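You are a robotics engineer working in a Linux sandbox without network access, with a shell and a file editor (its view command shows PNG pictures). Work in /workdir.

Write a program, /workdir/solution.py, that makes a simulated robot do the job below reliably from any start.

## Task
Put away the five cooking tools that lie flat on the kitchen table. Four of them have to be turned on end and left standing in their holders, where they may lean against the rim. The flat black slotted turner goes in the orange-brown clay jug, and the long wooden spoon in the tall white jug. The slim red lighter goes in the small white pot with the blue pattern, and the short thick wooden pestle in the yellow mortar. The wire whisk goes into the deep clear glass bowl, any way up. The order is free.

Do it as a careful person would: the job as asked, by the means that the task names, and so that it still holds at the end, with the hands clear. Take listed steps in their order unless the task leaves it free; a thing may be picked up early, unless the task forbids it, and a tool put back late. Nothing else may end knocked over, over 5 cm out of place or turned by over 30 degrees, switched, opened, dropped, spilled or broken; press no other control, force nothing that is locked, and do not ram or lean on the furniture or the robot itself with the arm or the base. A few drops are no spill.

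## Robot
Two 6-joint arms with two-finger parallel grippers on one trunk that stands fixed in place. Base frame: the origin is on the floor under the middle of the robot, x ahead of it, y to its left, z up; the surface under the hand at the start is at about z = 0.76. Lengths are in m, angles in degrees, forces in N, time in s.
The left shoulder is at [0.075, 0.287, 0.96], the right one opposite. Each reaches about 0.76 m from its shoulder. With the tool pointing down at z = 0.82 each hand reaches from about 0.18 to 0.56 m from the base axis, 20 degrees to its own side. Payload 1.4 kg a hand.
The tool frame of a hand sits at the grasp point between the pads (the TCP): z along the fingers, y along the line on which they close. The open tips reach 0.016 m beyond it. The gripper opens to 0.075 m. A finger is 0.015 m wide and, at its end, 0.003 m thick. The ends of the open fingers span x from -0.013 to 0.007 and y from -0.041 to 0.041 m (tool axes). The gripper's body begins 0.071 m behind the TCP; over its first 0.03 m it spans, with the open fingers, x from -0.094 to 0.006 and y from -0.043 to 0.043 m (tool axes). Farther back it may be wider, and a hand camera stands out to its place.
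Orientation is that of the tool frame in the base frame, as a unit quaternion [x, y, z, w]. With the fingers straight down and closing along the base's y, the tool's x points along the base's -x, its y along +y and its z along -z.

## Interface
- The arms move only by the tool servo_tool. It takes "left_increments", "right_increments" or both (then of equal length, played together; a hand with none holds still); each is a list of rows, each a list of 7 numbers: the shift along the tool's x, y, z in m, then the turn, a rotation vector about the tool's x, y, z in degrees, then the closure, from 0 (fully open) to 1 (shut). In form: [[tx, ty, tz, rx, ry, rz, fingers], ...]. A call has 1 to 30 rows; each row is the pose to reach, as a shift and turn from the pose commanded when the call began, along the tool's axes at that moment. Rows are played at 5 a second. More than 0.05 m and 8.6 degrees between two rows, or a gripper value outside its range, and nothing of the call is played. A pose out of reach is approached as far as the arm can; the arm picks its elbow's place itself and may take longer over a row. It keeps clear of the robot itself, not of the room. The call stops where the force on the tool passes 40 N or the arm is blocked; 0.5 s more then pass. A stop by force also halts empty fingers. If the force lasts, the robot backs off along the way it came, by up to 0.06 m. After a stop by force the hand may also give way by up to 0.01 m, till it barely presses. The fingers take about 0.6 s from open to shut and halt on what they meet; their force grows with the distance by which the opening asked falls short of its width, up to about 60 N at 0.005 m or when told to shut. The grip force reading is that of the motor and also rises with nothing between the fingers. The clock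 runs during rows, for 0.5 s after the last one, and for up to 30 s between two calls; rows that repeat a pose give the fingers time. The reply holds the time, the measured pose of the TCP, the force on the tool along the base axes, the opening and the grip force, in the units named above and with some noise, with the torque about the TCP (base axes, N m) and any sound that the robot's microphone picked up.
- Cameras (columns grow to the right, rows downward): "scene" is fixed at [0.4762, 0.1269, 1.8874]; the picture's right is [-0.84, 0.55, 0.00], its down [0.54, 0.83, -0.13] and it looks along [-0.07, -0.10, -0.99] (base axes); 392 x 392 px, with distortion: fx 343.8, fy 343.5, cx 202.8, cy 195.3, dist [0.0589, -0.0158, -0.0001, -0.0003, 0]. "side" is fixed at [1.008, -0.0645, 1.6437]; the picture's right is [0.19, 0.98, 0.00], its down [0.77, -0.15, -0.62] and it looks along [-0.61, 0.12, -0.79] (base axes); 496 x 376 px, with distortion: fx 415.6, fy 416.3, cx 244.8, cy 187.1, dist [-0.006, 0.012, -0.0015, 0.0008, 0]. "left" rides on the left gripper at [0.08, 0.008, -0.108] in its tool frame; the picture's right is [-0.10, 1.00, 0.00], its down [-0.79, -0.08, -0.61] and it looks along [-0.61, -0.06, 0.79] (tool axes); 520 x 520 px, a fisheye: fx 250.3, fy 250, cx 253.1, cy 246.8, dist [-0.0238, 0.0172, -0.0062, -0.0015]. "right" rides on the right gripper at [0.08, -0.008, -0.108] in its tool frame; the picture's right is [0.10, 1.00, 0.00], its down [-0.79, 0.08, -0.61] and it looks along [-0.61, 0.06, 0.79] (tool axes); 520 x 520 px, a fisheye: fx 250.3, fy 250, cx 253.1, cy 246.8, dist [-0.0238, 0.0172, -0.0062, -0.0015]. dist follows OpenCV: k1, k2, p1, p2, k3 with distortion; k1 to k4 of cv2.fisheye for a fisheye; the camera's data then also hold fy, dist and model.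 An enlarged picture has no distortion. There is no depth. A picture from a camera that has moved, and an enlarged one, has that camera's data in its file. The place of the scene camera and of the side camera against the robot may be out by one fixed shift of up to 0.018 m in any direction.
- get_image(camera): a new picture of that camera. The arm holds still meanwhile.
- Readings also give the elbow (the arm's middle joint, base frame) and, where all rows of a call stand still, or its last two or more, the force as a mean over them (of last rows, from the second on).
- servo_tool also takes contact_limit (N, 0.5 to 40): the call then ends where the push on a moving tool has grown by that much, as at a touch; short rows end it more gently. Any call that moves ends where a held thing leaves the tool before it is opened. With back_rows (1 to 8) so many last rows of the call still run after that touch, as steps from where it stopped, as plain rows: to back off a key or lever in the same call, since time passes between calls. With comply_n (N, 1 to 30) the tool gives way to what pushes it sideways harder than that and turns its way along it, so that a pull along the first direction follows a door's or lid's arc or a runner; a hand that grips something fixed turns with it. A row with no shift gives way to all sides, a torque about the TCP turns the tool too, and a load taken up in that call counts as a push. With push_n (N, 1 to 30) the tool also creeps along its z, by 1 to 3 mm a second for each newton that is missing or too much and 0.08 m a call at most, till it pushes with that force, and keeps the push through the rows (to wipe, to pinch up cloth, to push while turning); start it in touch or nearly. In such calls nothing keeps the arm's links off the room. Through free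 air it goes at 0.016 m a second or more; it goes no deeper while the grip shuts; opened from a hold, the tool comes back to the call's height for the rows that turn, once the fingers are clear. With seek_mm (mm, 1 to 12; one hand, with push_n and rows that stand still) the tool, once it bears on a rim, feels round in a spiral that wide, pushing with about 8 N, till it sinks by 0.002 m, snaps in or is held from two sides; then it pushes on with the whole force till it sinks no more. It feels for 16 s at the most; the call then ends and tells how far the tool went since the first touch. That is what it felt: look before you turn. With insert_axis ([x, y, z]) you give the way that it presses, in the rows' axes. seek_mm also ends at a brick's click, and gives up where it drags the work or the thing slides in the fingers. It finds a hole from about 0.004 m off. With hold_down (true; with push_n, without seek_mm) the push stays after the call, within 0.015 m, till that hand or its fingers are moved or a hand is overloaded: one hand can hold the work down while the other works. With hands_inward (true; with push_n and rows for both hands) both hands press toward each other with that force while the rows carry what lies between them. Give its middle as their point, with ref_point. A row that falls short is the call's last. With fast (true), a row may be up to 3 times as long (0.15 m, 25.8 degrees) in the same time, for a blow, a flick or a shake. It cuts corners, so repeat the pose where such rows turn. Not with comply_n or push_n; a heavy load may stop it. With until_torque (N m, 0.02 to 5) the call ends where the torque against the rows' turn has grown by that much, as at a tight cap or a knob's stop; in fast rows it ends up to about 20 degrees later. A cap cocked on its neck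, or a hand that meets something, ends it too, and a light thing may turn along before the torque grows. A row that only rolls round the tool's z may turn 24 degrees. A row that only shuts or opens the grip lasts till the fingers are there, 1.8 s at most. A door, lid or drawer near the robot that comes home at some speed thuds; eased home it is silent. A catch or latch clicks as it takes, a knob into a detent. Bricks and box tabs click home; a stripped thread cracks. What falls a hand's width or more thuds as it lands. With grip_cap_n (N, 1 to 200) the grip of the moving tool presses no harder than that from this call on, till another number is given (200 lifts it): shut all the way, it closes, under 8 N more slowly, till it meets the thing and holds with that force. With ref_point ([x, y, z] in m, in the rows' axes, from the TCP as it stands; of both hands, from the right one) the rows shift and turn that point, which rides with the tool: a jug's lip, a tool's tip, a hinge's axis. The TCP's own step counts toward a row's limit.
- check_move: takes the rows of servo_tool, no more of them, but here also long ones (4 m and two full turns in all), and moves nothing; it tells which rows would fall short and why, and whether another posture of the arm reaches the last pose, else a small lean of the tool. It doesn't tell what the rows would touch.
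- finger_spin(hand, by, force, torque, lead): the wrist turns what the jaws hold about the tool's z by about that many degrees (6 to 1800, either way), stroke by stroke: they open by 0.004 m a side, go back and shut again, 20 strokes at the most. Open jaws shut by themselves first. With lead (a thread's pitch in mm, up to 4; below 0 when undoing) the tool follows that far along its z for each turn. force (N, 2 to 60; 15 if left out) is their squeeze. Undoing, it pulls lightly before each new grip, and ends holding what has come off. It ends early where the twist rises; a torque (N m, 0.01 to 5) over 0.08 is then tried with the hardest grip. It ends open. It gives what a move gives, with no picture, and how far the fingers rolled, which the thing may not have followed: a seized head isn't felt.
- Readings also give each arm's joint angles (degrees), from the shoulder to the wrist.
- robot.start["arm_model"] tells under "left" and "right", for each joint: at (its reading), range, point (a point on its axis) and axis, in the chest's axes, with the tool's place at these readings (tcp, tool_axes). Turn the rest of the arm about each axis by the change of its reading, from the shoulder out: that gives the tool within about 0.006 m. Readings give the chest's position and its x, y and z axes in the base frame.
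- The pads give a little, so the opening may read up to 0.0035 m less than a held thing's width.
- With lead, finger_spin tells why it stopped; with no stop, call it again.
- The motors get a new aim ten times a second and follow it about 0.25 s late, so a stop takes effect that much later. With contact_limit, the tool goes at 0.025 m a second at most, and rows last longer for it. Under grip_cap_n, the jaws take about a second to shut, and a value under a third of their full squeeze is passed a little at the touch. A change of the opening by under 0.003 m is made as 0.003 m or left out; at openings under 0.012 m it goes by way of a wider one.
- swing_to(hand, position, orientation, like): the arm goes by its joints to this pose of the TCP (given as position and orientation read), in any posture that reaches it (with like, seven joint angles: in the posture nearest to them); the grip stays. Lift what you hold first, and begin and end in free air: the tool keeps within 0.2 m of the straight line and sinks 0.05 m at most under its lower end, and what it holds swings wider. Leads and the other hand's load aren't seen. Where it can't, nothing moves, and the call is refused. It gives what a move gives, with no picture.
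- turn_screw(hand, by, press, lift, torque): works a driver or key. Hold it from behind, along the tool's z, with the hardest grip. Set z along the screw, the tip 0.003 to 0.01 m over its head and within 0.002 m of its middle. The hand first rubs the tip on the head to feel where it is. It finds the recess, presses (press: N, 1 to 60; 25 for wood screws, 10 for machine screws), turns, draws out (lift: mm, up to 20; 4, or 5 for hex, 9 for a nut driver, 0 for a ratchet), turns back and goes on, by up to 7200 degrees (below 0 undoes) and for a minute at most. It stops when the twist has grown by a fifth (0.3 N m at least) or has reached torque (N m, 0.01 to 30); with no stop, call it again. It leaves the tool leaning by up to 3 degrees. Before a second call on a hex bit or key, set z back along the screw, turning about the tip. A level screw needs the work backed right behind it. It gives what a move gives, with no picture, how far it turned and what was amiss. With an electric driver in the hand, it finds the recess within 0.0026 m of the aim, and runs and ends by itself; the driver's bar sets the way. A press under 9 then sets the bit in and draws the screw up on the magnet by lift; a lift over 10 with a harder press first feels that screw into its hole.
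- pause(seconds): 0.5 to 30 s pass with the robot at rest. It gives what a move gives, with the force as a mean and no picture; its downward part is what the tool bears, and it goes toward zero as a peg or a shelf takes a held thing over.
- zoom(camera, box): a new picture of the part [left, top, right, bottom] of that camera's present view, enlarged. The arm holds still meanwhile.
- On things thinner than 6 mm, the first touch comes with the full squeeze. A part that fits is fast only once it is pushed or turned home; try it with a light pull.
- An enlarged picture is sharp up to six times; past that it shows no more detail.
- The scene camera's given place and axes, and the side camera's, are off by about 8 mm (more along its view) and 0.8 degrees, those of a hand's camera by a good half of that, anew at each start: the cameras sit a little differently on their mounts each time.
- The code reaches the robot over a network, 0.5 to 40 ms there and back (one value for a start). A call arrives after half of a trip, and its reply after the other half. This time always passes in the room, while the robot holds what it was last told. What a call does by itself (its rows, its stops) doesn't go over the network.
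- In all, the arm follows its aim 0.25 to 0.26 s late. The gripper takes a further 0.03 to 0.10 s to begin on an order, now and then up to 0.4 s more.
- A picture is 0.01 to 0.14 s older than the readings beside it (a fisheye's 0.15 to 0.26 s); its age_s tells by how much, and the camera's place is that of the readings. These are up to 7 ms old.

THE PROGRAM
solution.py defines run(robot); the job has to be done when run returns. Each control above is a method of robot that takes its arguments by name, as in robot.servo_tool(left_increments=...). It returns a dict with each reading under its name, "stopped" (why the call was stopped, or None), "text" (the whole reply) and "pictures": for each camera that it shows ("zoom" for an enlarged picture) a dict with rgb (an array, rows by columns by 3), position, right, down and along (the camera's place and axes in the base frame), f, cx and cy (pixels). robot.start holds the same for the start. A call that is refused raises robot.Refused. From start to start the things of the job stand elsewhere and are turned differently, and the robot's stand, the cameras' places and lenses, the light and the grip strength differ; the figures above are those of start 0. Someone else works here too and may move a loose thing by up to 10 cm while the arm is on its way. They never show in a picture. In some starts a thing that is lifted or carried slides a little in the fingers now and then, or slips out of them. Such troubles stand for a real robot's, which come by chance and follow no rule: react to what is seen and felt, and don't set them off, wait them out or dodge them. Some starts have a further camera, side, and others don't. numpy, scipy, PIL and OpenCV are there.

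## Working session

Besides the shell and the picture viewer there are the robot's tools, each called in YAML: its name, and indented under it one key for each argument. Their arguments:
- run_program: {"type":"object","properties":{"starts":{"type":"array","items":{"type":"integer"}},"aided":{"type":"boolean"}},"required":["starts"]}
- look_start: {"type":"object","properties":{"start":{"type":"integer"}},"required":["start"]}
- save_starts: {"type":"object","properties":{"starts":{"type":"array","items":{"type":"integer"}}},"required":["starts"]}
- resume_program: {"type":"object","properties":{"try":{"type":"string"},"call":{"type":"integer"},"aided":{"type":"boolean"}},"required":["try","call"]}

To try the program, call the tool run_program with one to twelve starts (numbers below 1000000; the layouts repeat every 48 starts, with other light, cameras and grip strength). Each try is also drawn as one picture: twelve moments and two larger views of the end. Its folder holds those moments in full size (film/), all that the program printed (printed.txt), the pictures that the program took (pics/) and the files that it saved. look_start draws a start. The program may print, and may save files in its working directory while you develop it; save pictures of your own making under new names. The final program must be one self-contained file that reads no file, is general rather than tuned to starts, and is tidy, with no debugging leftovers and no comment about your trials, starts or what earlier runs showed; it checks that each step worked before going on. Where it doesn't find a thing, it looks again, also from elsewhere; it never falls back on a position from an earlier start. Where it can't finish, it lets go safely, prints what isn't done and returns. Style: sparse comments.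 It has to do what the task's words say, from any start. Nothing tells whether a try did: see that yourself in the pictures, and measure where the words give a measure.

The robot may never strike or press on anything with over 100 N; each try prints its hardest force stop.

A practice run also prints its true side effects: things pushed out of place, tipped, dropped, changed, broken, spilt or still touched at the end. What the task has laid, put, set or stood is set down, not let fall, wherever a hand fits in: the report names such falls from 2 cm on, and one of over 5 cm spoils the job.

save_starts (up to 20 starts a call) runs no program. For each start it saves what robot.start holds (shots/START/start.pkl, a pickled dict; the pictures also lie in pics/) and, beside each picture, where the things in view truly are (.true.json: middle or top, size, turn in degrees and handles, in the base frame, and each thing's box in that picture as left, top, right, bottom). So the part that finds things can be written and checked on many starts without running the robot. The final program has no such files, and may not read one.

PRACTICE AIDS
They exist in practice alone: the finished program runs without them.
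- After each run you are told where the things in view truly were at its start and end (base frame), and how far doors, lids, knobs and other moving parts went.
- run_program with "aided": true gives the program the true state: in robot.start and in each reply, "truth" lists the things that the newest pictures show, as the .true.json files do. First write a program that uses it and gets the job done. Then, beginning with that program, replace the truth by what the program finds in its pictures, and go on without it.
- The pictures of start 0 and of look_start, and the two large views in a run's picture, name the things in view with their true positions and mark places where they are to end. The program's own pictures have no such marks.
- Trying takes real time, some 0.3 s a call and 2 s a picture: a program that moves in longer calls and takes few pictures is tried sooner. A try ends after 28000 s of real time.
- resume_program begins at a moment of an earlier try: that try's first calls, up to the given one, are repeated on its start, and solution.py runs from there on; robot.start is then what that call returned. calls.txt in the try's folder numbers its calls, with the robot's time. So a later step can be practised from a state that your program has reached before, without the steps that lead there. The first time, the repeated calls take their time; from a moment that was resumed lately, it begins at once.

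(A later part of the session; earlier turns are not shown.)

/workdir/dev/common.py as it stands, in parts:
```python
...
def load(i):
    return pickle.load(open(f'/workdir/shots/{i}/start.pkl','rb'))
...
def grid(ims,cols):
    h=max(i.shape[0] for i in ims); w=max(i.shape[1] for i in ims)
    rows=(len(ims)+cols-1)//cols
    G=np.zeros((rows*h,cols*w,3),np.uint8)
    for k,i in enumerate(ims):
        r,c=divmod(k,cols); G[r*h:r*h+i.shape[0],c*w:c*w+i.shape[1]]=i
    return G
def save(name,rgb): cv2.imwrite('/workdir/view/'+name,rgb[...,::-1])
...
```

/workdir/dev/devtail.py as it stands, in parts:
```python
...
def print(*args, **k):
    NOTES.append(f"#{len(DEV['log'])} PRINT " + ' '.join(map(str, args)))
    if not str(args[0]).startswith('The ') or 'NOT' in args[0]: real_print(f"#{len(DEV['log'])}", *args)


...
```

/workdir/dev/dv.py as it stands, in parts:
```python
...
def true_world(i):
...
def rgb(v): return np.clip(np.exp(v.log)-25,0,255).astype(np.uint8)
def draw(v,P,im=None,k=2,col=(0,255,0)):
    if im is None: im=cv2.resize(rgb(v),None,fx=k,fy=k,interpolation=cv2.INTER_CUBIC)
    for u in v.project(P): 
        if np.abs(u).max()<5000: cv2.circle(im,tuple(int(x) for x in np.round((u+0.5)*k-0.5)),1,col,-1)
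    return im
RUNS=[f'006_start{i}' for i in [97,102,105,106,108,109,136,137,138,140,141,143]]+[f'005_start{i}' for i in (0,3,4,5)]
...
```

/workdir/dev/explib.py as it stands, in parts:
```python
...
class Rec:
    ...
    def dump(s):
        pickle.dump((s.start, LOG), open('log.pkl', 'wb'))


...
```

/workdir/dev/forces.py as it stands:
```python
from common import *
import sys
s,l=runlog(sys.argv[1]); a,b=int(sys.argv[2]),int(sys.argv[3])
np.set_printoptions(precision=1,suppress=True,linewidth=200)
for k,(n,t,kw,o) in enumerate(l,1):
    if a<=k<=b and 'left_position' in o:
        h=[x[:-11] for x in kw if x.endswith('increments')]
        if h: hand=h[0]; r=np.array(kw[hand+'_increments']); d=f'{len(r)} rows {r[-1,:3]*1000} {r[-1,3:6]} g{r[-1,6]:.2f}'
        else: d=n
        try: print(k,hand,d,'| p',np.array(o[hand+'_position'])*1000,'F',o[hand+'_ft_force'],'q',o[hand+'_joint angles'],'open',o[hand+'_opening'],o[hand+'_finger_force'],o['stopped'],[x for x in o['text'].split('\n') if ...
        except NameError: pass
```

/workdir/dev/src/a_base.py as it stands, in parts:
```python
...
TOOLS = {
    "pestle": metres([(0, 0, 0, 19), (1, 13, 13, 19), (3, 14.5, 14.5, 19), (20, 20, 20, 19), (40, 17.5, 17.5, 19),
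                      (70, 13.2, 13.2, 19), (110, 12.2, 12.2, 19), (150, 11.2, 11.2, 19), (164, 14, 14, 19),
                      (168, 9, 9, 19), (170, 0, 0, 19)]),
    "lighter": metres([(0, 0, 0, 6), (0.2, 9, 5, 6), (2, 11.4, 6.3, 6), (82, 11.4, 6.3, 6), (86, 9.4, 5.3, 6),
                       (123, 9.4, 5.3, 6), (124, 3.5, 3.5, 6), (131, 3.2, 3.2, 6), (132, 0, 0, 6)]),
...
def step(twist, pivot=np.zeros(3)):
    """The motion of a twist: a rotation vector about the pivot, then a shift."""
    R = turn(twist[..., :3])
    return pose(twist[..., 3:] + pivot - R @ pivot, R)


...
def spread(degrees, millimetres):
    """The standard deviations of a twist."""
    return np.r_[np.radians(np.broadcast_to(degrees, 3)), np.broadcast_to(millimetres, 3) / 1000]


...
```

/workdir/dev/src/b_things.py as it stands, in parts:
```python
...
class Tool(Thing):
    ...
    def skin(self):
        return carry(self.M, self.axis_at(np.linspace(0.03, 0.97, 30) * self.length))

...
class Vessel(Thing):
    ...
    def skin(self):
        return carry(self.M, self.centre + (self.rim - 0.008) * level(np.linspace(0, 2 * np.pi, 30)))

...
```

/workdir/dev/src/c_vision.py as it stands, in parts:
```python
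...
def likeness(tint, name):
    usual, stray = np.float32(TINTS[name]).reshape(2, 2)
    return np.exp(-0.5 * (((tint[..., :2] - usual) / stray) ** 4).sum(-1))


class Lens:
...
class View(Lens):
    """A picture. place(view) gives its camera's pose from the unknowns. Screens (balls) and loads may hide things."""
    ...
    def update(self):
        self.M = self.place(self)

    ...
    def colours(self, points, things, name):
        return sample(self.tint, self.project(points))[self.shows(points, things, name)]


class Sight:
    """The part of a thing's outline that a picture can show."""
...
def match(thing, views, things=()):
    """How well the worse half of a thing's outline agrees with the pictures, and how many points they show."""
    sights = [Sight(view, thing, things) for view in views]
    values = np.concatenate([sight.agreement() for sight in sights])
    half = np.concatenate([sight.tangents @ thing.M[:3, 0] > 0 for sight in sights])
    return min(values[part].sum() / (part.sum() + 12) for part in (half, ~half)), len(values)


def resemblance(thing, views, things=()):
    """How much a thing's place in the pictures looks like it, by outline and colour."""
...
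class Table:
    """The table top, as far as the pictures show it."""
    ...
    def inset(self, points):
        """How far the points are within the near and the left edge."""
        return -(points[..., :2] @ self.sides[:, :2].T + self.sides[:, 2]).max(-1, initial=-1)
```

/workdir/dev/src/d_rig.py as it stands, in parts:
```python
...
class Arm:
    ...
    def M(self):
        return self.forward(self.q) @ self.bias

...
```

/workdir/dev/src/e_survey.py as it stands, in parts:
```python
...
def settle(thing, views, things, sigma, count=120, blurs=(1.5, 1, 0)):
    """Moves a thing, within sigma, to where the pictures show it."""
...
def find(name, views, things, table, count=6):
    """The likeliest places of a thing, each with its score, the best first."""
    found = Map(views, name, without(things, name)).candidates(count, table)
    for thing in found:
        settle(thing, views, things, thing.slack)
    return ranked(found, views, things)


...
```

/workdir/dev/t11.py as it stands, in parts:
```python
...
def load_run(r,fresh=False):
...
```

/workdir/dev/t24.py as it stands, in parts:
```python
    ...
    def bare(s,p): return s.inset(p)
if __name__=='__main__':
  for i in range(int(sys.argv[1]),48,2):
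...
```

```bash
cd /workdir/runs; grep -v -E " (vessel|route) " 009_start201/notes.txt | awk -F'[# ]' '($2>=100 && $2<=170) || ($2>=360 && $2<=400)' | cut -c1-200; echo; grep -v -E " (vessel|route|bias|review) " 009_start204/notes.txt | awk -F'[# ]' '($2>=235 && $2<=325) || ($2>=560 && $2<=630)' | cut -c1-200
```

```text
#106 c90 review morta=0.396 clay =0.499 turne=0.267 light=0.492 whisk=0.230 white=0.429 pot=0.553 bowl=0.141 spoon=0.515 pestl=0.194
#106 c91 plan whisk 2.115 left [ 0.105  0.175  0.14  -1.     0.   ] 0
#110 c92 bias left [ 0.2  0.3 -0.6 -3.4 -5.  -0.8]
#112 c94 track whisk 0.244 (0.275 0.262 0.226) [whisk mid [0.431 0.159 0.778] x [-0.062 -0.998  0.004] err [-99 -91  -9] true yaw -90.0 tilt 0]
#113 c94 descend 0.055 [-0.793 -2.    -0.357]
#114 c94 descend 0.020 [0.06  0.845 1.295]
#116 c94 bias left [ 0.3  0.6 -0.9 -8.8 -8.8 -2.3]
#117 c94 descend 0.008 [ 0.276 -0.001 -1.525]
#118 c94 descend 0 [ 0.2 -0.1  6. ]
#119 c94 shut 0.021 0.008
#121 PRINT Trying again: the fingers missed the whisk
#130 c95 review morta=0.392 clay =0.498 turne=0.270 light=0.494 whisk=0.178 white=0.428 pot=0.551 bowl=0.131 spoon=0.513 pestl=0.186
#152 c102 search whisk (1.480 1.398 1.374 1.292 1.287 1.226) [whisk mid [0.432 0.153 0.779] x [-0.127 -0.992  0.   ] err [-98 -97  -8] true yaw -90.0 tilt 0]
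#152 c103 plan whisk 3.527 left [ 0.105  0.175 -0.279 -1.     0.   ] 0
#156 c104 bias left [-0.  -0.1  0.  -0.8 -4.3  0. ]
#158 c105 track whisk 0.238 (0.294 0.285 0.253) [whisk mid [0.434 0.167 0.778] x [-0.138 -0.99   0.003] err [-96 -83  -9] true yaw -90.0 tilt 0]
#159 c105 descend 0.055 [-1.982 -1.98  -1.732]
#160 c105 descend 0.020 [ 1.13  -0.949  0.63 ]
#162 c106 bias left [ 0.4 -0.3 -0.2 -6.2 -2.1  4.8]
#163 c106 descend 0.008 [-2.2 -0.4 -3.7]
#164 c106 descend 0 [-0.7 -0.9  3.3]
#165 c106 shut 0.021 0.008
#167 PRINT Trying again: the fingers missed the whisk
#363 c155 review morta=0.401 clay =0.454 turne=0.269 whisk=0.279 white=0.395 pot=0.527 bowl=0.136 pestl=0.207 light=0.330 spoon=0.378
#363 c155 plan turner 0.935 left [ 0.195  0.175  0.    -1.     0.   ] 0
#367 c156 bias left [-0.2 -0.2  0.4 -0.2 10.2 -0.6]
#369 c157 track turner 0.073 (0.139 0.069 0.027) [turner mid [0.531 0.294 0.775] x [-0.029  1.    -0.005] err [101  46   5] true yaw -102.0 tilt 0]
#369 PRINT Trying again: the turner isn't where it was
#378 c158 review morta=0.404 clay =0.448 turne=0.253 whisk=0.275 white=0.393 pot=0.527 bowl=0.133 pestl=0.210 light=0.331 spoon=0.382
#400 c164 search turner (0.425 0.413 0.384 0.334 0.324 0.314) [turner mid [0.53  0.295 0.775] x [-0.04   0.999 -0.006] err [100  47   5] true yaw -102.0 tilt 0]
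#400 c165 plan whisk 4.806 left [ 0.105 -0.175 -0.14  -1.     0.   ] 0

#238 c121 track spoon 0.565 (0.501 0.390 0.357) [spoon mid [ 0.457 -0.184  0.769] x [-0.086 -0.996 -0.005] err [ 1 -4  1] true yaw -94.0 tilt 13]
#239 c121 descend 0.055 [ 4.1 -0.3  3.3]
#240 c121 descend 0.020 [-0.982 -0.53  -1.018]
#241 c121 descend 0.008 [-0.932 -0.358  1.048]
#242 c121 descend 0 [-0.6  0.3  3.4]
#243 c121 shut 0.010 0.010
#248 c121 gauge (0.414 219) [-5.5 -1.4 -0.1 -3.2  0.7 -2.8] [spoon mid [ 0.45  -0.182  0.808] x [-0.087 -0.996  0.02 ] err [ 1 -2  0] true yaw -95.0 tilt 2]
#248 c121 placing 7.277
#254 c122 track white jug 0.422 (0.383 0.070) [white jug mid [ 0.751 -0.114  0.912] x [0.838 0.545 0.   ]]
#254 c123 gauge (0.459 264) [ 7.6 -0.1  0.3 -5.8 -0.8  5.6] [spoon mid [ 0.733 -0.117  1.09 ] x [-0.105 -0.095  0.99 ] err [ 2 -3 -6] true yaw -135.0 tilt 92]
#254 c123 placing inf
#254 PRINT Trying again: the spoon can't be brought into the white jug as it is held
#254 c123 lay 9.645
#260 c124 gauge (0.371 202) [ 5.6 -1.4  1.2  3.8 -0.2  1. ] [spoon mid [ 0.508 -0.275  0.823] x [ 0.007 -1.     0.026] err [ 3 -1  2] true yaw -91.0 tilt 6]
#261 c124 descend 0.055 [0.8 0.7 3.5]
#262 c124 descend 0.012 [0.145 1.286 2.765]
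#263 c124 descend 0 [2.  1.  3.8]
#264 c124 descend -0.006 [2.3 0.4 8.5]
#272 c126 track spoon 0.480 (0.507 0.413 0.328) [spoon mid [ 0.5   -0.271  0.768] x [-0.033 -0.999 -0.   ] err [ 0 -4  0] true yaw -92.0 tilt 13]
#281 c129 plan spoon 8.215 right [ 0.198 -0.175  0.    -1.     2.   ] 0
#287 c131 track spoon 0.494 (0.494 0.330 0.325) [spoon mid [ 0.501 -0.272  0.768] x [-0.039 -0.999 -0.001] err [ 1 -5  0] true yaw -92.0 tilt 13]
#288 c131 descend 0.055 [ 0.612 -1.646 -1.135]
#289 c131 descend 0.020 [1.808 0.136 1.512]
#290 c131 descend 0.008 [0.462 0.36  0.244]
#291 c131 descend 0 [-0.031  0.173 -0.067]
#292 c131 shut 0.010 0.010
#297 c132 gauge (0.403 212) [ 3.1 -0.8  0.5 -1.2 -0.7  1.5] [spoon mid [ 0.494 -0.27   0.815] x [-0.03  -1.     0.008] err [ 2 -3  3] true yaw -92.0 tilt 11]
#297 c132 placing 8.749
#303 c133 track white jug 0.439 (0.394 0.087) [white jug mid [ 0.751 -0.114  0.912] x [0.839 0.544 0.   ]]
#303 c133 gauge (0.479 263) [-3.6  1.3 -0.5 -2.2  1.1  0.1] [spoon mid [ 0.732 -0.123  1.098] x [-0.1   -0.114  0.988] err [ 1 -2 -2] true yaw -128.0 tilt 96]
#303 c133 placing 8.682
#308 c135 track white jug 0.431 (0.355) [white jug mid [ 0.751 -0.114  0.912] x [0.839 0.545 0.   ]]
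#308 c135 gauge (0.527 244) [ 3.2 -0.9 -0.1 -1.4 -0.4  0.1] [spoon mid [ 0.743 -0.103  1.086] x [-0.136  0.099  0.986] err [ 0 -3 -4] true yaw 139.0 tilt 96]
#308 c135 placing 8.582
#313 c136 track white jug 0.432 (0.367 0.069) [white jug mid [ 0.751 -0.114  0.912] x [0.84  0.543 0.   ]]
#313 c136 gauge (0.466 278) [-4.2  1.6  0.1  2.   0.2 -1.7] [spoon mid [ 0.741 -0.125  1.077] x [-0.066 -0.091  0.994] err [ 2 -3 -1] true yaw -126.0 tilt 95]
#313 c136 placing 7.112
#318 c138 track white jug 0.436 (0.365 0.071) [white jug mid [ 0.751 -0.114  0.912] x [0.839 0.544 0.   ]]
#318 c138 gauge (0.396 275) [ 4.6 -3.   0.1 -1.3 -0.7 -1.5] [spoon mid [ 0.746 -0.104  1.087] x [-0.159  0.09   0.983] err [ 5 -2 -2] true yaw 140.0 tilt 96]
#318 c138 placing 8.027
#320 c138 descend 0.161 [ 1.655  0.456 -2.954]
#321 c138 descend 0.126 [ 0.268 -0.041 -0.683]
#322 c138 descend 0.025 [ 1.7  0.2 21.2]
#323 PRINT Trying again: something is in the way of the right arm
#323 c138 lay 9.595
#561 c189 plan spoon 8.608 right [ 0.185 -0.349  0.14  -1.     0.   ] 0
#567 c192 track spoon 0.507 (0.526 0.444 0.406) [spoon mid [ 0.499 -0.332  0.768] x [-0.025 -1.    -0.004] err [ 0 -5  0] true yaw -91.0 tilt 13]
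#568 c192 descend 0.055 [-3.9  1.8 -3.4]
#569 c192 descend 0.020 [2.9 0.2 3.7]
#570 c192 descend 0.008 [ 0.601  1.162 -1.257]
#571 c192 descend 0 [-0.745  0.654  2.092]
#572 c192 shut 0.010 0.010
#577 c192 gauge (0.385 240) [ 0.9 -1.2 -0.3 -3.3  0.   1.4] [spoon mid [ 0.494 -0.326  0.814] x [-0.034 -0.999  0.009] err [ 2 -1  3] true yaw -92.0 tilt 4]
#577 c192 placing 10.421
#579 PRINT Trying again: the right arm fell short
#579 c193 lay 9.647
#585 c194 gauge (0.402 219) [-1.  -0.3 -0.   1.2  0.   3.4] [spoon mid [ 0.509 -0.276  0.822] x [ 0.001 -1.     0.012] err [ 4 -3  4] true yaw -90.0 tilt 11]
#586 c194 descend 0.055 [ 0.645 -0.453 -0.153]
#587 c194 descend 0.012 [ 4.6  1.1 12. ]
#588 c194 descend 0 [0.556 1.145 2.805]
#589 c194 descend -0.006 [1.  1.1 8. ]
#597 c197 track spoon 0.416 (0.442 0.375 0.327) [spoon mid [ 0.499 -0.271  0.768] x [-0.013 -1.    -0.006] err [ 1 -7  0] true yaw -90.0 tilt 13]
#606 c199 plan spoon 7.813 right [ 0.185  0.175 -0.14  -1.     0.   ] 0
#612 c202 track spoon 0.443 (0.485 0.455 0.323) [spoon mid [ 0.498 -0.27   0.768] x [-0.008 -1.    -0.006] err [ 0 -6  0] true yaw -90.0 tilt 13]
#613 c202 descend 0.055 [-2.074 -1.711 -2.584]
#614 c202 descend 0.020 [0.791 0.669 2.316]
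#615 c202 descend 0.008 [ 0.075 -0.192  0.211]
#616 c202 descend 0 [0.588 0.402 1.043]
#617 c202 shut 0.010 0.009
#618 c202 STOPPED stopped in row 4 (right hand): the held thing left the tool; the commanded pose is now the measured one
#618 c202 TEXT stopped in row 4 (right hand): the held thing left the tool; the commanded pose is now the measured one
#618 PRINT Trying again: the right arm stopped: stopped in row 4 (right hand): the held thing left the tool; the commanded pose is now the measured one
#625 c203 standing 0.125 [spoon mid [ 0.779 -0.069  0.904] x [0.067 0.151 0.986] err [293 197 136] true yaw -90.0 tilt 13]
```

```bash
cd /workdir/dev; cat > ev.py <<'E'
from dv import *
import pickle
def note(*a): pass
import dv; dv.note=note
def events(run,prefix=''):
    return [e for e in pickle.load(open(f'/workdir/runs/{run}/log.pkl','rb'))[2] if e['tag'].startswith(prefix)]
def mk(n,M): return (Tool if n in TOOLS else Vessel)(n,M.copy())
def build(e,only=None):
    V=[]
    for d in e['views'][:only]:
        v=View(d['picture'],(lambda M: lambda view: M@step(view.error.x))(d['M']),[],spread(0,0),d['screens'],[mk(*l) for l in d['loads']])
        v.valid=np.float32(np.unpackbits(d['valid'])[:v.valid.size].reshape(v.valid.shape)); v.hand=d['arm']; V.append(v)
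    tb=Table.__new__(Table); tb.__dict__.update(e['table'])
    return V,[mk(n,M) for n,M in e['known'].items()],tb
def picture(v,things,extra=(),size=520,tag='',gamma=1):
    k=size/v.log.shape[0]; im=cv2.resize(rgb(v),None,fx=k,fy=k,interpolation=cv2.INTER_CUBIC)
    im=(255*(im/255.)**gamma).astype(np.uint8)
    for t in list(things)+list(extra):
        draw(v,Sight(v,t,things).points,im,k,(0,255,0) if t in things else [(0,255,255),(255,0,255),(255,255,0)][list(extra).index(t)%3])
    im=im[:,max(0,(im.shape[1]-size)//2):][:,:size].copy(); cv2.putText(im,tag,(5,18),0,0.55,(255,255,255),2)
    return im
if __name__=='__main__':
    import sys
    E=events(sys.argv[1]); ims=[]
    for a in sys.argv[2:]:
        k,_,sel=a.partition(':'); e=[e for e in E if e['k']==int(k)][-1]; V,T,tb=build(e)
        ims+=[picture(v,T,v.loads,tag=f"{k} {e['tag']}") for j,v in enumerate(V) if not sel or '%x'%j in sel]
    save('c.png',grid(ims,min(len(ims),3 if len(ims) in(5,6,9) else 4 if len(ims)>4 else 2 if len(ims)==4 else 3)))
E
python3 -c "
from ev import *
print([(e['k'],e['tag']) for e in events('009_start201')])"
```

```text
[(50, 'survey'), (58, 'review'), (64, 'track pestle'), (74, 'gauge pestle'), (79, 'track mortar'), (79, 'gauge pestle'), (87, 'gauge pestle'), (97, 'leave pestle'), (106, 'review'), (112, 'track whisk'), (130, 'review'), (152, 'tour'), (158, 'track whisk'), (176, 'review'), (198, 'tour'), (204, 'track whisk'), (222, 'review'), (262, 'tour'), (268, 'track lighter'), (280, 'gauge lighter'), (285, 'track pot'), (285, 'gauge lighter'), (293, 'gauge lighter'), (304, 'leave lighter'), (313, 'review'), (319, 'track spoon'), (329, 'gauge spoon'), (335, 'track white jug'), (335, 'gauge spoon'), (343, 'gauge spoon'), (354, 'leave spoon'), (363, 'review'), (369, 'track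 turner'), (378, 'review'), (400, 'tour'), (406, 'track whisk'), (424, 'review'), (446, 'tour'), (452, 'track whisk'), (470, 'review'), (510, 'tour'), (516, 'track whisk'), (535, 'review'), (557, 'tour'), (563, 'track whisk'), (581, 'review'), (603, 'tour'), (611, 'review'), (651, 'tour'), (659, 'review'), (681, 'tour')]
```

```bash
cd /workdir/dev; head -17 ../runs/009_start201/notes.txt | cut -c1-220; python3 ev.py 009_start201 50:2456; cp ../view/c.png ../view/d.png; python3 forces.py 009_start204 578 580 | cut -c1-330; python3 forces.py 009_start204 319 323 | cut -c1-330
```

```text
#10 c1 search mortar (3.291 0.653 0.531 0.284 0.245 0.114) [mortar mid [ 0.693 -0.248  0.847] x [ 1.     0.024 -0.   ]]
#10 c2 search clay jug (1.690 0.770 0.393 0.300 0.158 0.127) [clay jug mid [0.678 0.081 0.926] x [ 0.997  0.072 -0.   ]]
#10 c4 search turner (1.223 1.080 0.922 0.761 0.579 0.474) [turner mid [0.515 0.3   0.775] x [-0.04   0.999 -0.003] err [ 85 120   5] true yaw -90.0 tilt 0]
#10 c6 search lighter (1.743 1.639 1.289 0.964 0.669 0.372) [lighter mid [0.586 0.019 0.765] x [ 0.001 -1.     0.   ] err [-9  2 -1] true yaw 0.0 tilt 90]
#10 c8 search whisk (1.998 1.630 1.397 1.375 1.312 1.217) [whisk mid [0.426 0.172 0.781] x [-0.003 -1.     0.   ] err [-104  -78   -6] true yaw -90.0 tilt 0]
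#50 c30 search mortar (2.556 0.288 0.230 0.174 0.022 0.008) [mortar mid [ 0.709 -0.254  0.846] x [ 1.    -0.013 -0.   ]]
#50 c35 search clay jug (2.375 0.162 0.159 0.065 0.060 0.022) [clay jug mid [0.692 0.078 0.926] x [ 0.996  0.094 -0.   ]]
#50 c40 search white jug (2.361 0.221 0.118 0.020 -0.013 -0.136) [white jug mid [ 0.706 -0.06   0.912] x [ 0.997 -0.076  0.   ]]
#50 c44 search pot (2.936 0.737 0.176 0.128 0.088 0.034) [pot mid [ 0.499 -0.057  0.856] x [ 1.    -0.014 -0.   ]]
#50 c49 search bowl (1.833 0.369 0.306 0.233 0.037 -0.014) [bowl mid [0.699 0.367 0.831] x [1.    0.024 0.   ]]
#50 c55 search turner (0.421 0.417 0.391 0.381 0.348 0.252) [turner mid [0.546 0.263 0.775] x [ 0.057 -0.998 -0.002] err [116  83   5] true yaw -90.0 tilt 0]
#50 c60 search lighter (2.030 1.703 1.102 0.868 0.385 0.102) [lighter mid [0.6   0.014 0.767] x [-0.002 -1.    -0.006] err [ 5 -3  1] true yaw 0.0 tilt 90]
#50 c65 search whisk (1.629 1.467 1.365 1.261 1.251 0.995) [whisk mid [0.435 0.159 0.78 ] x [-0.028 -1.     0.002] err [-95 -91  -7] true yaw -90.0 tilt 0]
#50 c71 search spoon (1.614 1.429 1.311 1.165 1.059 0.903) [spoon mid [ 0.466 -0.212  0.769] x [ 0.998  0.069 -0.005] err [ 8 -2 -1] true yaw 5.0 tilt 10]
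#50 c76 search pestle (2.900 2.040 1.624 0.915 0.752 0.623) [pestle mid [ 0.584 -0.185  0.781] x [ 0.141 -0.99   0.022] err [ 5 -1 -2] true yaw 9.0 tilt 87]
#50 c84 survey morta=0.372 clay =0.499 turne=0.267 light=0.488 whisk=0.232 white=0.428 pot=0.553 bowl=0.137 spoon=0.463 pestl=0.280 ([ 0.3  0.6 -2.  -1.5 -1.  -5.3] [-0.6  1.4 -3.   1.3 -0.9 -2.4]) ([ 0.692 -0.402  0.855
#58 c84 review morta=0.377 clay =0.501 turne=0.265 light=0.492 whisk=0.227 white=0.428 pot=0.554 bowl=0.138 spoon=0.469 pestl=0.284
578 right 30 rows [ 244.8  278.4 -207.9] [-43.2 -65.  -94.3] g1.00 | p [ 720.8 -183.9 1133.9] F [6.5, 0.6, 2.9] q [11.2, 48.6, 0.0, 31.5, 24.2, 94.4, -1.6] open 0.0097 56.9 None []
579 right 3 rows [-8.1 72.   0.9] [-5.3 -3.5 -3. ] g1.00 | p [ 715.7 -113.6 1137.2] F [2.4, 0.0, 0.7] q [17.4, 50.5, 0.0, 29.9, 20.9, 95.2, -3.4] open 0.0097 57.0 None []
580 right 30 rows [ 350.6 -121.4 -189.4] [50.6 71.6 95.6] g1.00 | p [ 503.1 -312.4  830.2] F [7.4, -1.9, -1.3] q [-12.9, 50.7, 0.0, 70.7, 62.6, 73.6, 70.8] open 0.0097 57.2 None []
319 right 3 rows [  5.2 -10.8 -13.4] [ 3.2 -1.   5.9] g1.00 | p [ 713.3 -104.9 1129.9] F [8.1, 2.5, 1.2] q [18.6, 41.4, 0.0, 56.0, -4.6, 97.1, -3.3] open 0.0095 57.3 None []
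320 right 1 rows [-0.7 -5.7 -2.2] [ 0.8 -1.   0.5] g1.00 | p [ 714.  -110.3 1128.2] F [11.0, 3.5, 4.0] q [18.2, 40.7, 0.0, 58.2, -6.8, 97.6, -2.9] open 0.0095 56.4 None []
321 right 3 rows [32.2  1.5 -1.1] [-0.1 -0.4 -0. ] g1.00 | p [ 712.1 -111.  1095.4] F [-0.3, 0.4, -0.6] q [18.2, 40.0, 0.0, 66.8, -14.7, 97.6, -2.9] open 0.0095 57.1 None []
322 right 7 rows [99.4  5.5  2.6] [ 0.1 -0.3 -0. ] g1.00 | p [ 712.5 -111.1 1016.9] F [-0.2, 0.4, 2.4] q [18.2, 44.2, 0.0, 80.0, -34.1, 97.8, -3.1] open 0.0095 56.7 None []
323 right 8 rows [-124.1   -6.5    1.3] [-0.  0.  0.] g1.00 | p [ 715.8 -111.7 1118.2] F [-3.1, -1.2, -3.1] q [18.1, 40.7, 0.0, 61.6, -11.2, 97.8, -3.0] open 0.0095 57.3 None []
```

View /workdir/view/d.png

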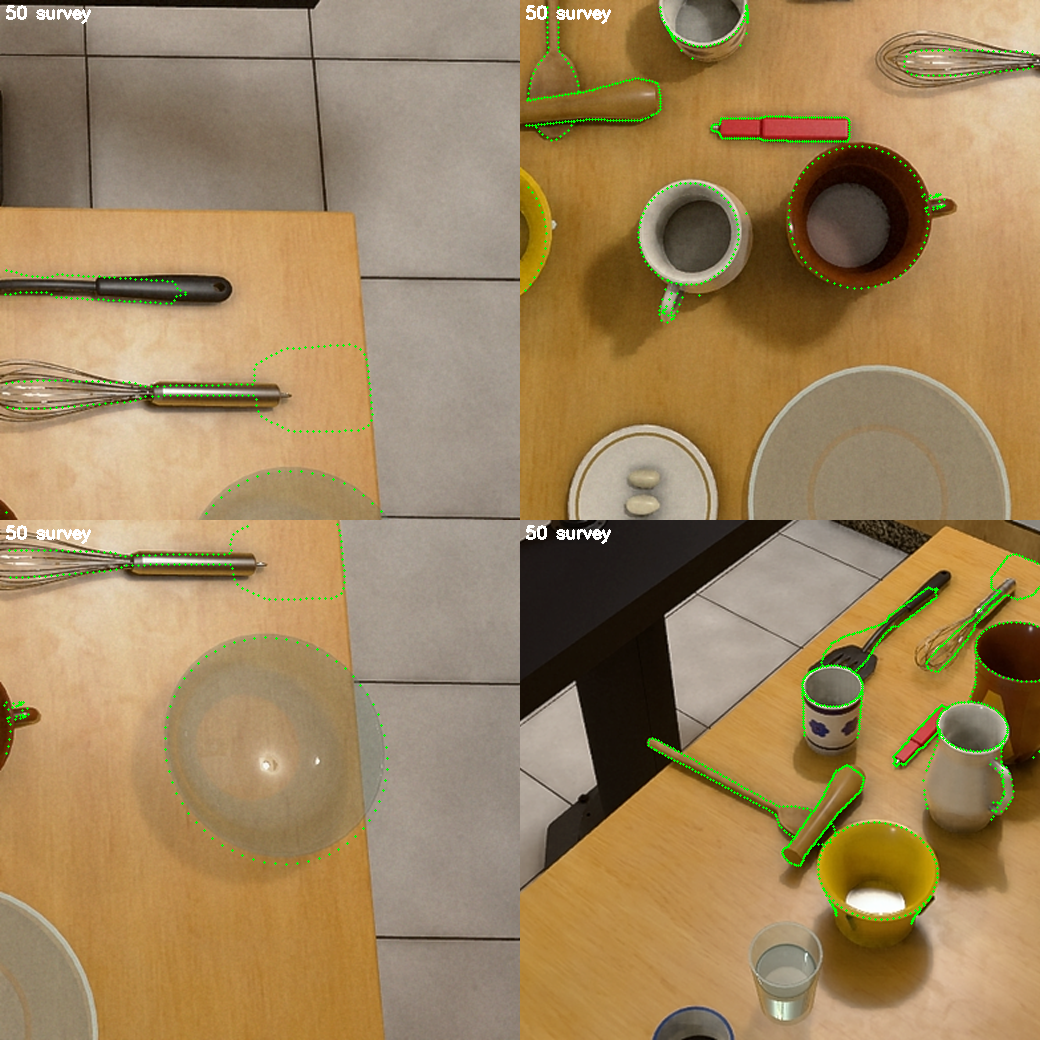

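```bash
cd /workdir/dev; cat > t30.py <<'E'
from ev import *
e=events('009_start201','survey')[0]
for d in e['views'][:6]: d['M']=Lens(d['picture']).given
V,T,tb=build(e,6); tb=Table(V); W=true_world(201)
print(tb.sides, tb.inset(W['turner'].middle))
K=[]
for n in ('mortar','clay jug'): K.append(find(n,V,K,tb)[0][1])
F=find('turner',V,K,tb)
for s,t in F: print(round(s,2),t.middle,t.M[:3,0],match(t,V,K))
t=W['turner']; settle(t,V,K,spread((0,0,3),(15,15,0)),1000,(4,2,1)); print('true',t.middle,resemblance(t,V,K),match(t,V,K))
c=np.concatenate([v.colours(t.skin(),K,'turner') for v in V]); print(np.median(c,0),likeness(c,'turner').mean())
save('c.png',grid([picture(v,K,[t]) for v in V[1:3]]+[cv2.resize(V[0].picture['rgb'],(520,520))],3))
E
python3 t30.py
```

```text
[[-1.   -0.01  0.35]
 [-0.    1.   -0.47]
 [-1.    0.    0.34]
 [-1.    0.1   0.3 ]] 0.08386486523131897
0.37 [0.52 0.3  0.78] [-0.04  1.   -0.  ] (np.float64(0.3839415619998609), 357)
0.32 [0.43 0.18 0.78] [ 0.01 -1.    0.  ] (np.float64(0.5159824261408235), 202)
0.28 [0.51 0.32 0.78] [-0.03  1.    0.01] (np.float64(0.3016581099574533), 356)
0.23 [0.43 0.18 0.78] [-0.08 -1.   -0.01] (np.float64(0.3907453001824217), 189)
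0.17 [0.53 0.22 0.78] [ 0.06 -1.   -0.  ] (np.float64(0.3527875105854498), 383)
0.14 [0.42 0.3  0.78] [-0.03  1.   -0.  ] (np.float64(0.24002276365067962), 190)
true [0.43 0.18 0.78] 0.31934976948172217 (np.float64(0.5261236381840045), 200)
[-0.04 -0.15 -0.89] 0.31429535Traceback (most recent call last):
  File "/workdir/dev/t30.py", line 12, in <module>
    save('c.png',grid([picture(v,K,[t]) for v in V[1:3]]+[cv2.resize(V[0].picture['rgb'],(520,520))],3))
                                                                     ^^^^^^^^^^^^
AttributeError: 'View' object has no attribute 'picture'
```

View /workdir/view/c.png

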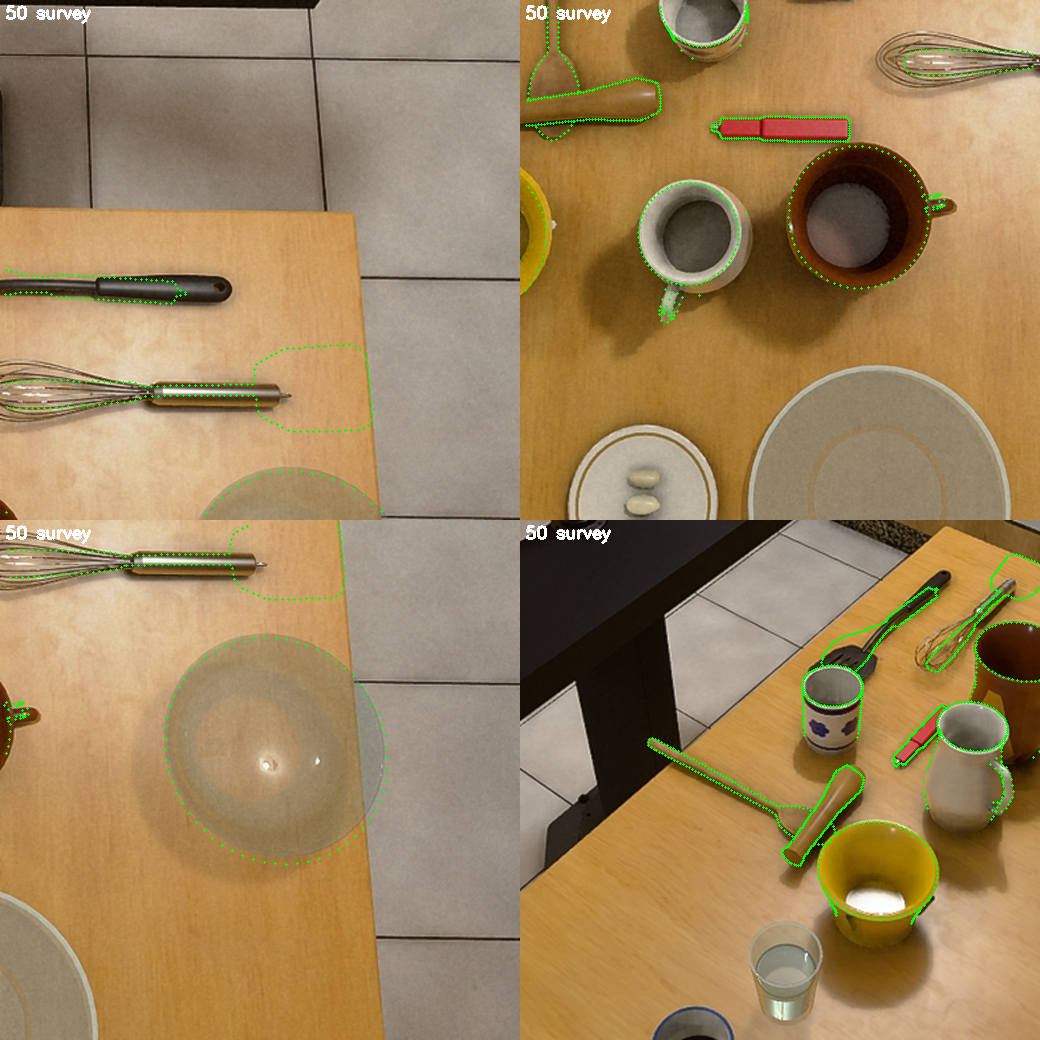

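```bash
cd /workdir/dev; cat t28.py; echo ----; cat t11.py; ls -la cal.pkl X.pkl
```

```text
from t11 import *
import gc
ims=[]
for r in RUNS[:12][int(sys.argv[1])::2]:
    rig=F=H=V=v=None; gc.collect()
    rig,F,H,things,U,store=load_run(r); V=F+H
    tb=Table(V); tb0=Table([v for v in F if v.cam=='scene'])
    x, y = np.arange(0.1, 1, 0.004), np.arange(-0.7, 0.7, 0.004)
    pts = np.stack(np.broadcast_arrays(x[None], y[:, None], TABLE), -1)
    im=np.zeros(pts.shape,np.uint8)
    for v in F[:6]:
        uv=v.project(pts); ok=sample(v.valid,uv)>.99; im[ok]=sample(rgb(v),uv)[ok]
    im[tb.bare(pts)>0]//=2; im[tb.bare(pts)>0]+=np.uint8([0,0,90]); im[np.abs(tb0.inset(pts))<0.002]=(255,0,0); im[np.abs(tb.inset(pts))<0.002]=(0,255,0); ims.append(im)
    th=[t for t in things if t.name!='pot']; pot=[t for t in things if t.name=='pot'][0]
    C=[pot]+[t for t in things if t.name=='white jug']+[c for s,c in find('pot',V,th,tb,4) if np.linalg.norm(c.middle-pot.middle)>0.03 and match(c,V,th)[0]>0.12]
    for c in C:
        o=apart(c,th)
        wall=np.concatenate([v.colours(c.flank(v.eye),o) for v in V]); ins=np.concatenate([v.colours(c.middle[None]+[[0,0,-.01],[0,0,-.02]],o) for v in V])
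        print(r[9:],c.name[:3],c.middle[:2],'m %.2f'%match(c,V,o)[0],'blue',[float((wall[:,1]<t).mean().round(2)) for t in (-.5,-.6,-.7)],'med',np.median(wall,0),'dark',(wall[:,2]<-0.7).mean().round(2),'in',np.median(ins,0),len(wall),flush=True)
save(f'tb{sys.argv[1]}.png',grid(ims,6))
----
# anchor things on the truth, register all views, store
from dv import *
import sys
def load_run(r,fresh=False):
    i=int(r.split('start')[1]); W=true_world(i); R=Replay(r); rig=R.rig; F,H=R.views()
    fn=f'/tmp/anch{i}.pkl'
    U=[e for _,e in rig.fixed.values()]+[v.error for v in H]+[u for a in rig.arms for u in (a.offsets,a.shift,a.seat)]
    things=list(W.values())
    if not fresh:
        x,m,Ms=pickle.load(open(fn,'rb'))
        for u,v in zip(U,x): u.x=v
        for a,v in zip(rig.arms,m): a.mount=v
        for t in things: t.M=Ms[t.name]
        for v in F+H: v.update()
    def store(): pickle.dump(([u.x for u in U],[a.mount for a in rig.arms],{t.name:t.M for t in things}),open(fn,'wb'))
    return rig,F,H,things,U,store
if __name__=='__main__':
  for r in RUNS[:12][int(sys.argv[1])::2]:
    rig,F,H,things,U,store=load_run(r,True)
    for cam,(l,e) in rig.fixed.items():
        V=[v for v in F if v.cam==cam]; C=V[0].given
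        e.x=climb([Sight(v,t,things) for v in V for t in things],lambda x:C@inverse(step(x))@inverse(C),spread(0.7,12),blurs=(10,6,3,1.5))
    for v in F: v.update()
    for a in rig.arms: rig.seat_camera(a,[v for v in H if v.arm is a][:4])
    for v in H: register(v,things,spread(4,12),(6,4,2,1))
    fit(F+H,things,{},U,(5,4,3,3,2,2))
    for v in H: register(v,things,spread(1,4),(3,1.5,1))
    M0={t.name:t.M for t in things}
    fit(F+H,things,{t.name:spread((3,1,1),(1.5,1.5,0.5)) if t.name in TOOLS else spread((0,0,3),(1,1,0)) for t in things},U,(5,4,3,3,2,2))
    store()
    print(r,'view err',np.round([np.degrees(np.linalg.norm(v.error.x[:3])) for v in H],1),np.round([1000*np.linalg.norm(v.error.x[3:]) for v in H]),[(a.shift.x*1000).round() for a in rig.arms])
    print('   ',' '.join(f'{t.name[:3]} {match(t,F,things)[0]:.2f} {match(t,H,things)[0]:.2f} {((t.M-M0[t.name])[:3,3]*1000).round().astype(int)}' for t in things),flush=True)
-rw-r--r-- 1 agent agent 10790 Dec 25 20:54 X.pkl
-rw-r--r-- 1 agent agent 65038 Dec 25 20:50 cal.pkl
```

```bash
cd /workdir/dev; ls /tmp/anch* | wc -l; cat > t31.py <<'E'
from t11 import *
import gc,ev
S={}
def add(V,things):
    for t in things:
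        for v in V:
            c=v.colours(t.skin(),things,t.name)
            if len(c)>12: S.setdefault(t.name,[]).append(c)
for r in RUNS[:12]:
    rig=F=H=V=v=None; gc.collect()
    rig,F,H,things,U,store=load_run(r); add(F+H,things)
for r in ('009_start192','009_start198','009_start204'):
    V=None; gc.collect()
    V,T,tb=ev.build(ev.events(r,'survey')[0]); add(V,T)
pickle.dump(S,open('/tmp/colours.pkl','wb'))
for n,L in S.items():
    m=np.array([np.median(c,0) for c in L]); a=np.concatenate(L)
    print(f'{n:10s}',len(L),'view medians 2/50/98:',*[np.percentile(m[:,k],(2,50,98)) for k in range(3)],' points 10/90',*[np.percentile(a[:,k],(10,90)) for k in range(3)],'like',np.percentile([likeness(c,n).mean() for c in L],(2,10,50)))
E
python3 t31.py
```

```text
12
clay jug   205 view medians 2/50/98: [0.17 0.31 0.4 ] [-0.15  0.09  0.34] [-1.22 -0.6  -0.21]  points 10/90 [0.1  0.37] [-0.27  0.37] [-1.23 -0.2 ] like [0.57 0.68 0.87]
white jug  194 view medians 2/50/98: [-0.23 -0.21 -0.16] [-0.54 -0.42 -0.29] [-0.12  0.45  0.65]  points 10/90 [-0.22 -0.16] [-0.5  -0.31] [-0.29  0.63] like [0.77 0.88 0.98]
pot        233 view medians 2/50/98: [-0.23 -0.2  -0.15] [-0.53 -0.41 -0.26] [-0.23  0.14  0.44]  points 10/90 [-0.22 -0.17] [-0.49 -0.31] [-0.28  0.41] like [0.76 0.9  0.99]
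mortar     200 view medians 2/50/98: [-0.08 -0.04 -0.  ] [0.27 0.81 1.26] [0.   0.33 0.56]  points 10/90 [-0.09 -0.01] [0.11 1.21] [0.04 0.51] like [0.25 0.38 0.65]
bowl       198 view medians 2/50/98: [-0.14 -0.09 -0.04] [-0.34 -0.19 -0.03] [-0.13  0.13  0.36]  points 10/90 [-0.15 -0.05] [-0.35 -0.07] [-0.1   0.33] like [0.72 0.8  0.94]
turner     179 view medians 2/50/98: [-0.22 -0.16 -0.07] [-0.5  -0.37 -0.16] [-0.7  -0.46 -0.16]  points 10/90 [-0.21 -0.07] [-0.47 -0.2 ] [-0.75 -0.15] like [0.32 0.51 0.87]
spoon      186 view medians 2/50/98: [-0.02  0.01  0.07] [-0.18 -0.06  0.22] [-0.28 -0.04  0.36]  points 10/90 [-0.01  0.05] [-0.15  0.07] [-0.25  0.21] like [0.33 0.8  0.96]
whisk      222 view medians 2/50/98: [-0.22 -0.04  0.03] [-0.48 -0.13  0.19] [-0.28  0.03  0.42]  points 10/90 [-0.19  0.03] [-0.44  0.16] [-0.28  0.36] like [0.26 0.5  0.73]
pestle     151 view medians 2/50/98: [-0.06  0.01  0.1 ] [-0.26  0.06  0.26] [-0.36 -0.06  0.23]  points 10/90 [-0.04  0.07] [-0.16  0.22] [-0.27  0.12] like [0.06 0.34 0.83]
lighter    224 view medians 2/50/98: [0.27 1.03 1.21] [-0.63 -0.5  -0.32] [-1.16 -0.76 -0.18]  points 10/90 [0.37 1.16] [-0.6  -0.34] [-1.03 -0.29] like [0.45 0.59 0.77]
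```

```bash
cd /workdir/dev; python3 ev.py 009_start192 74 80 157
```

```text
(no output)
```

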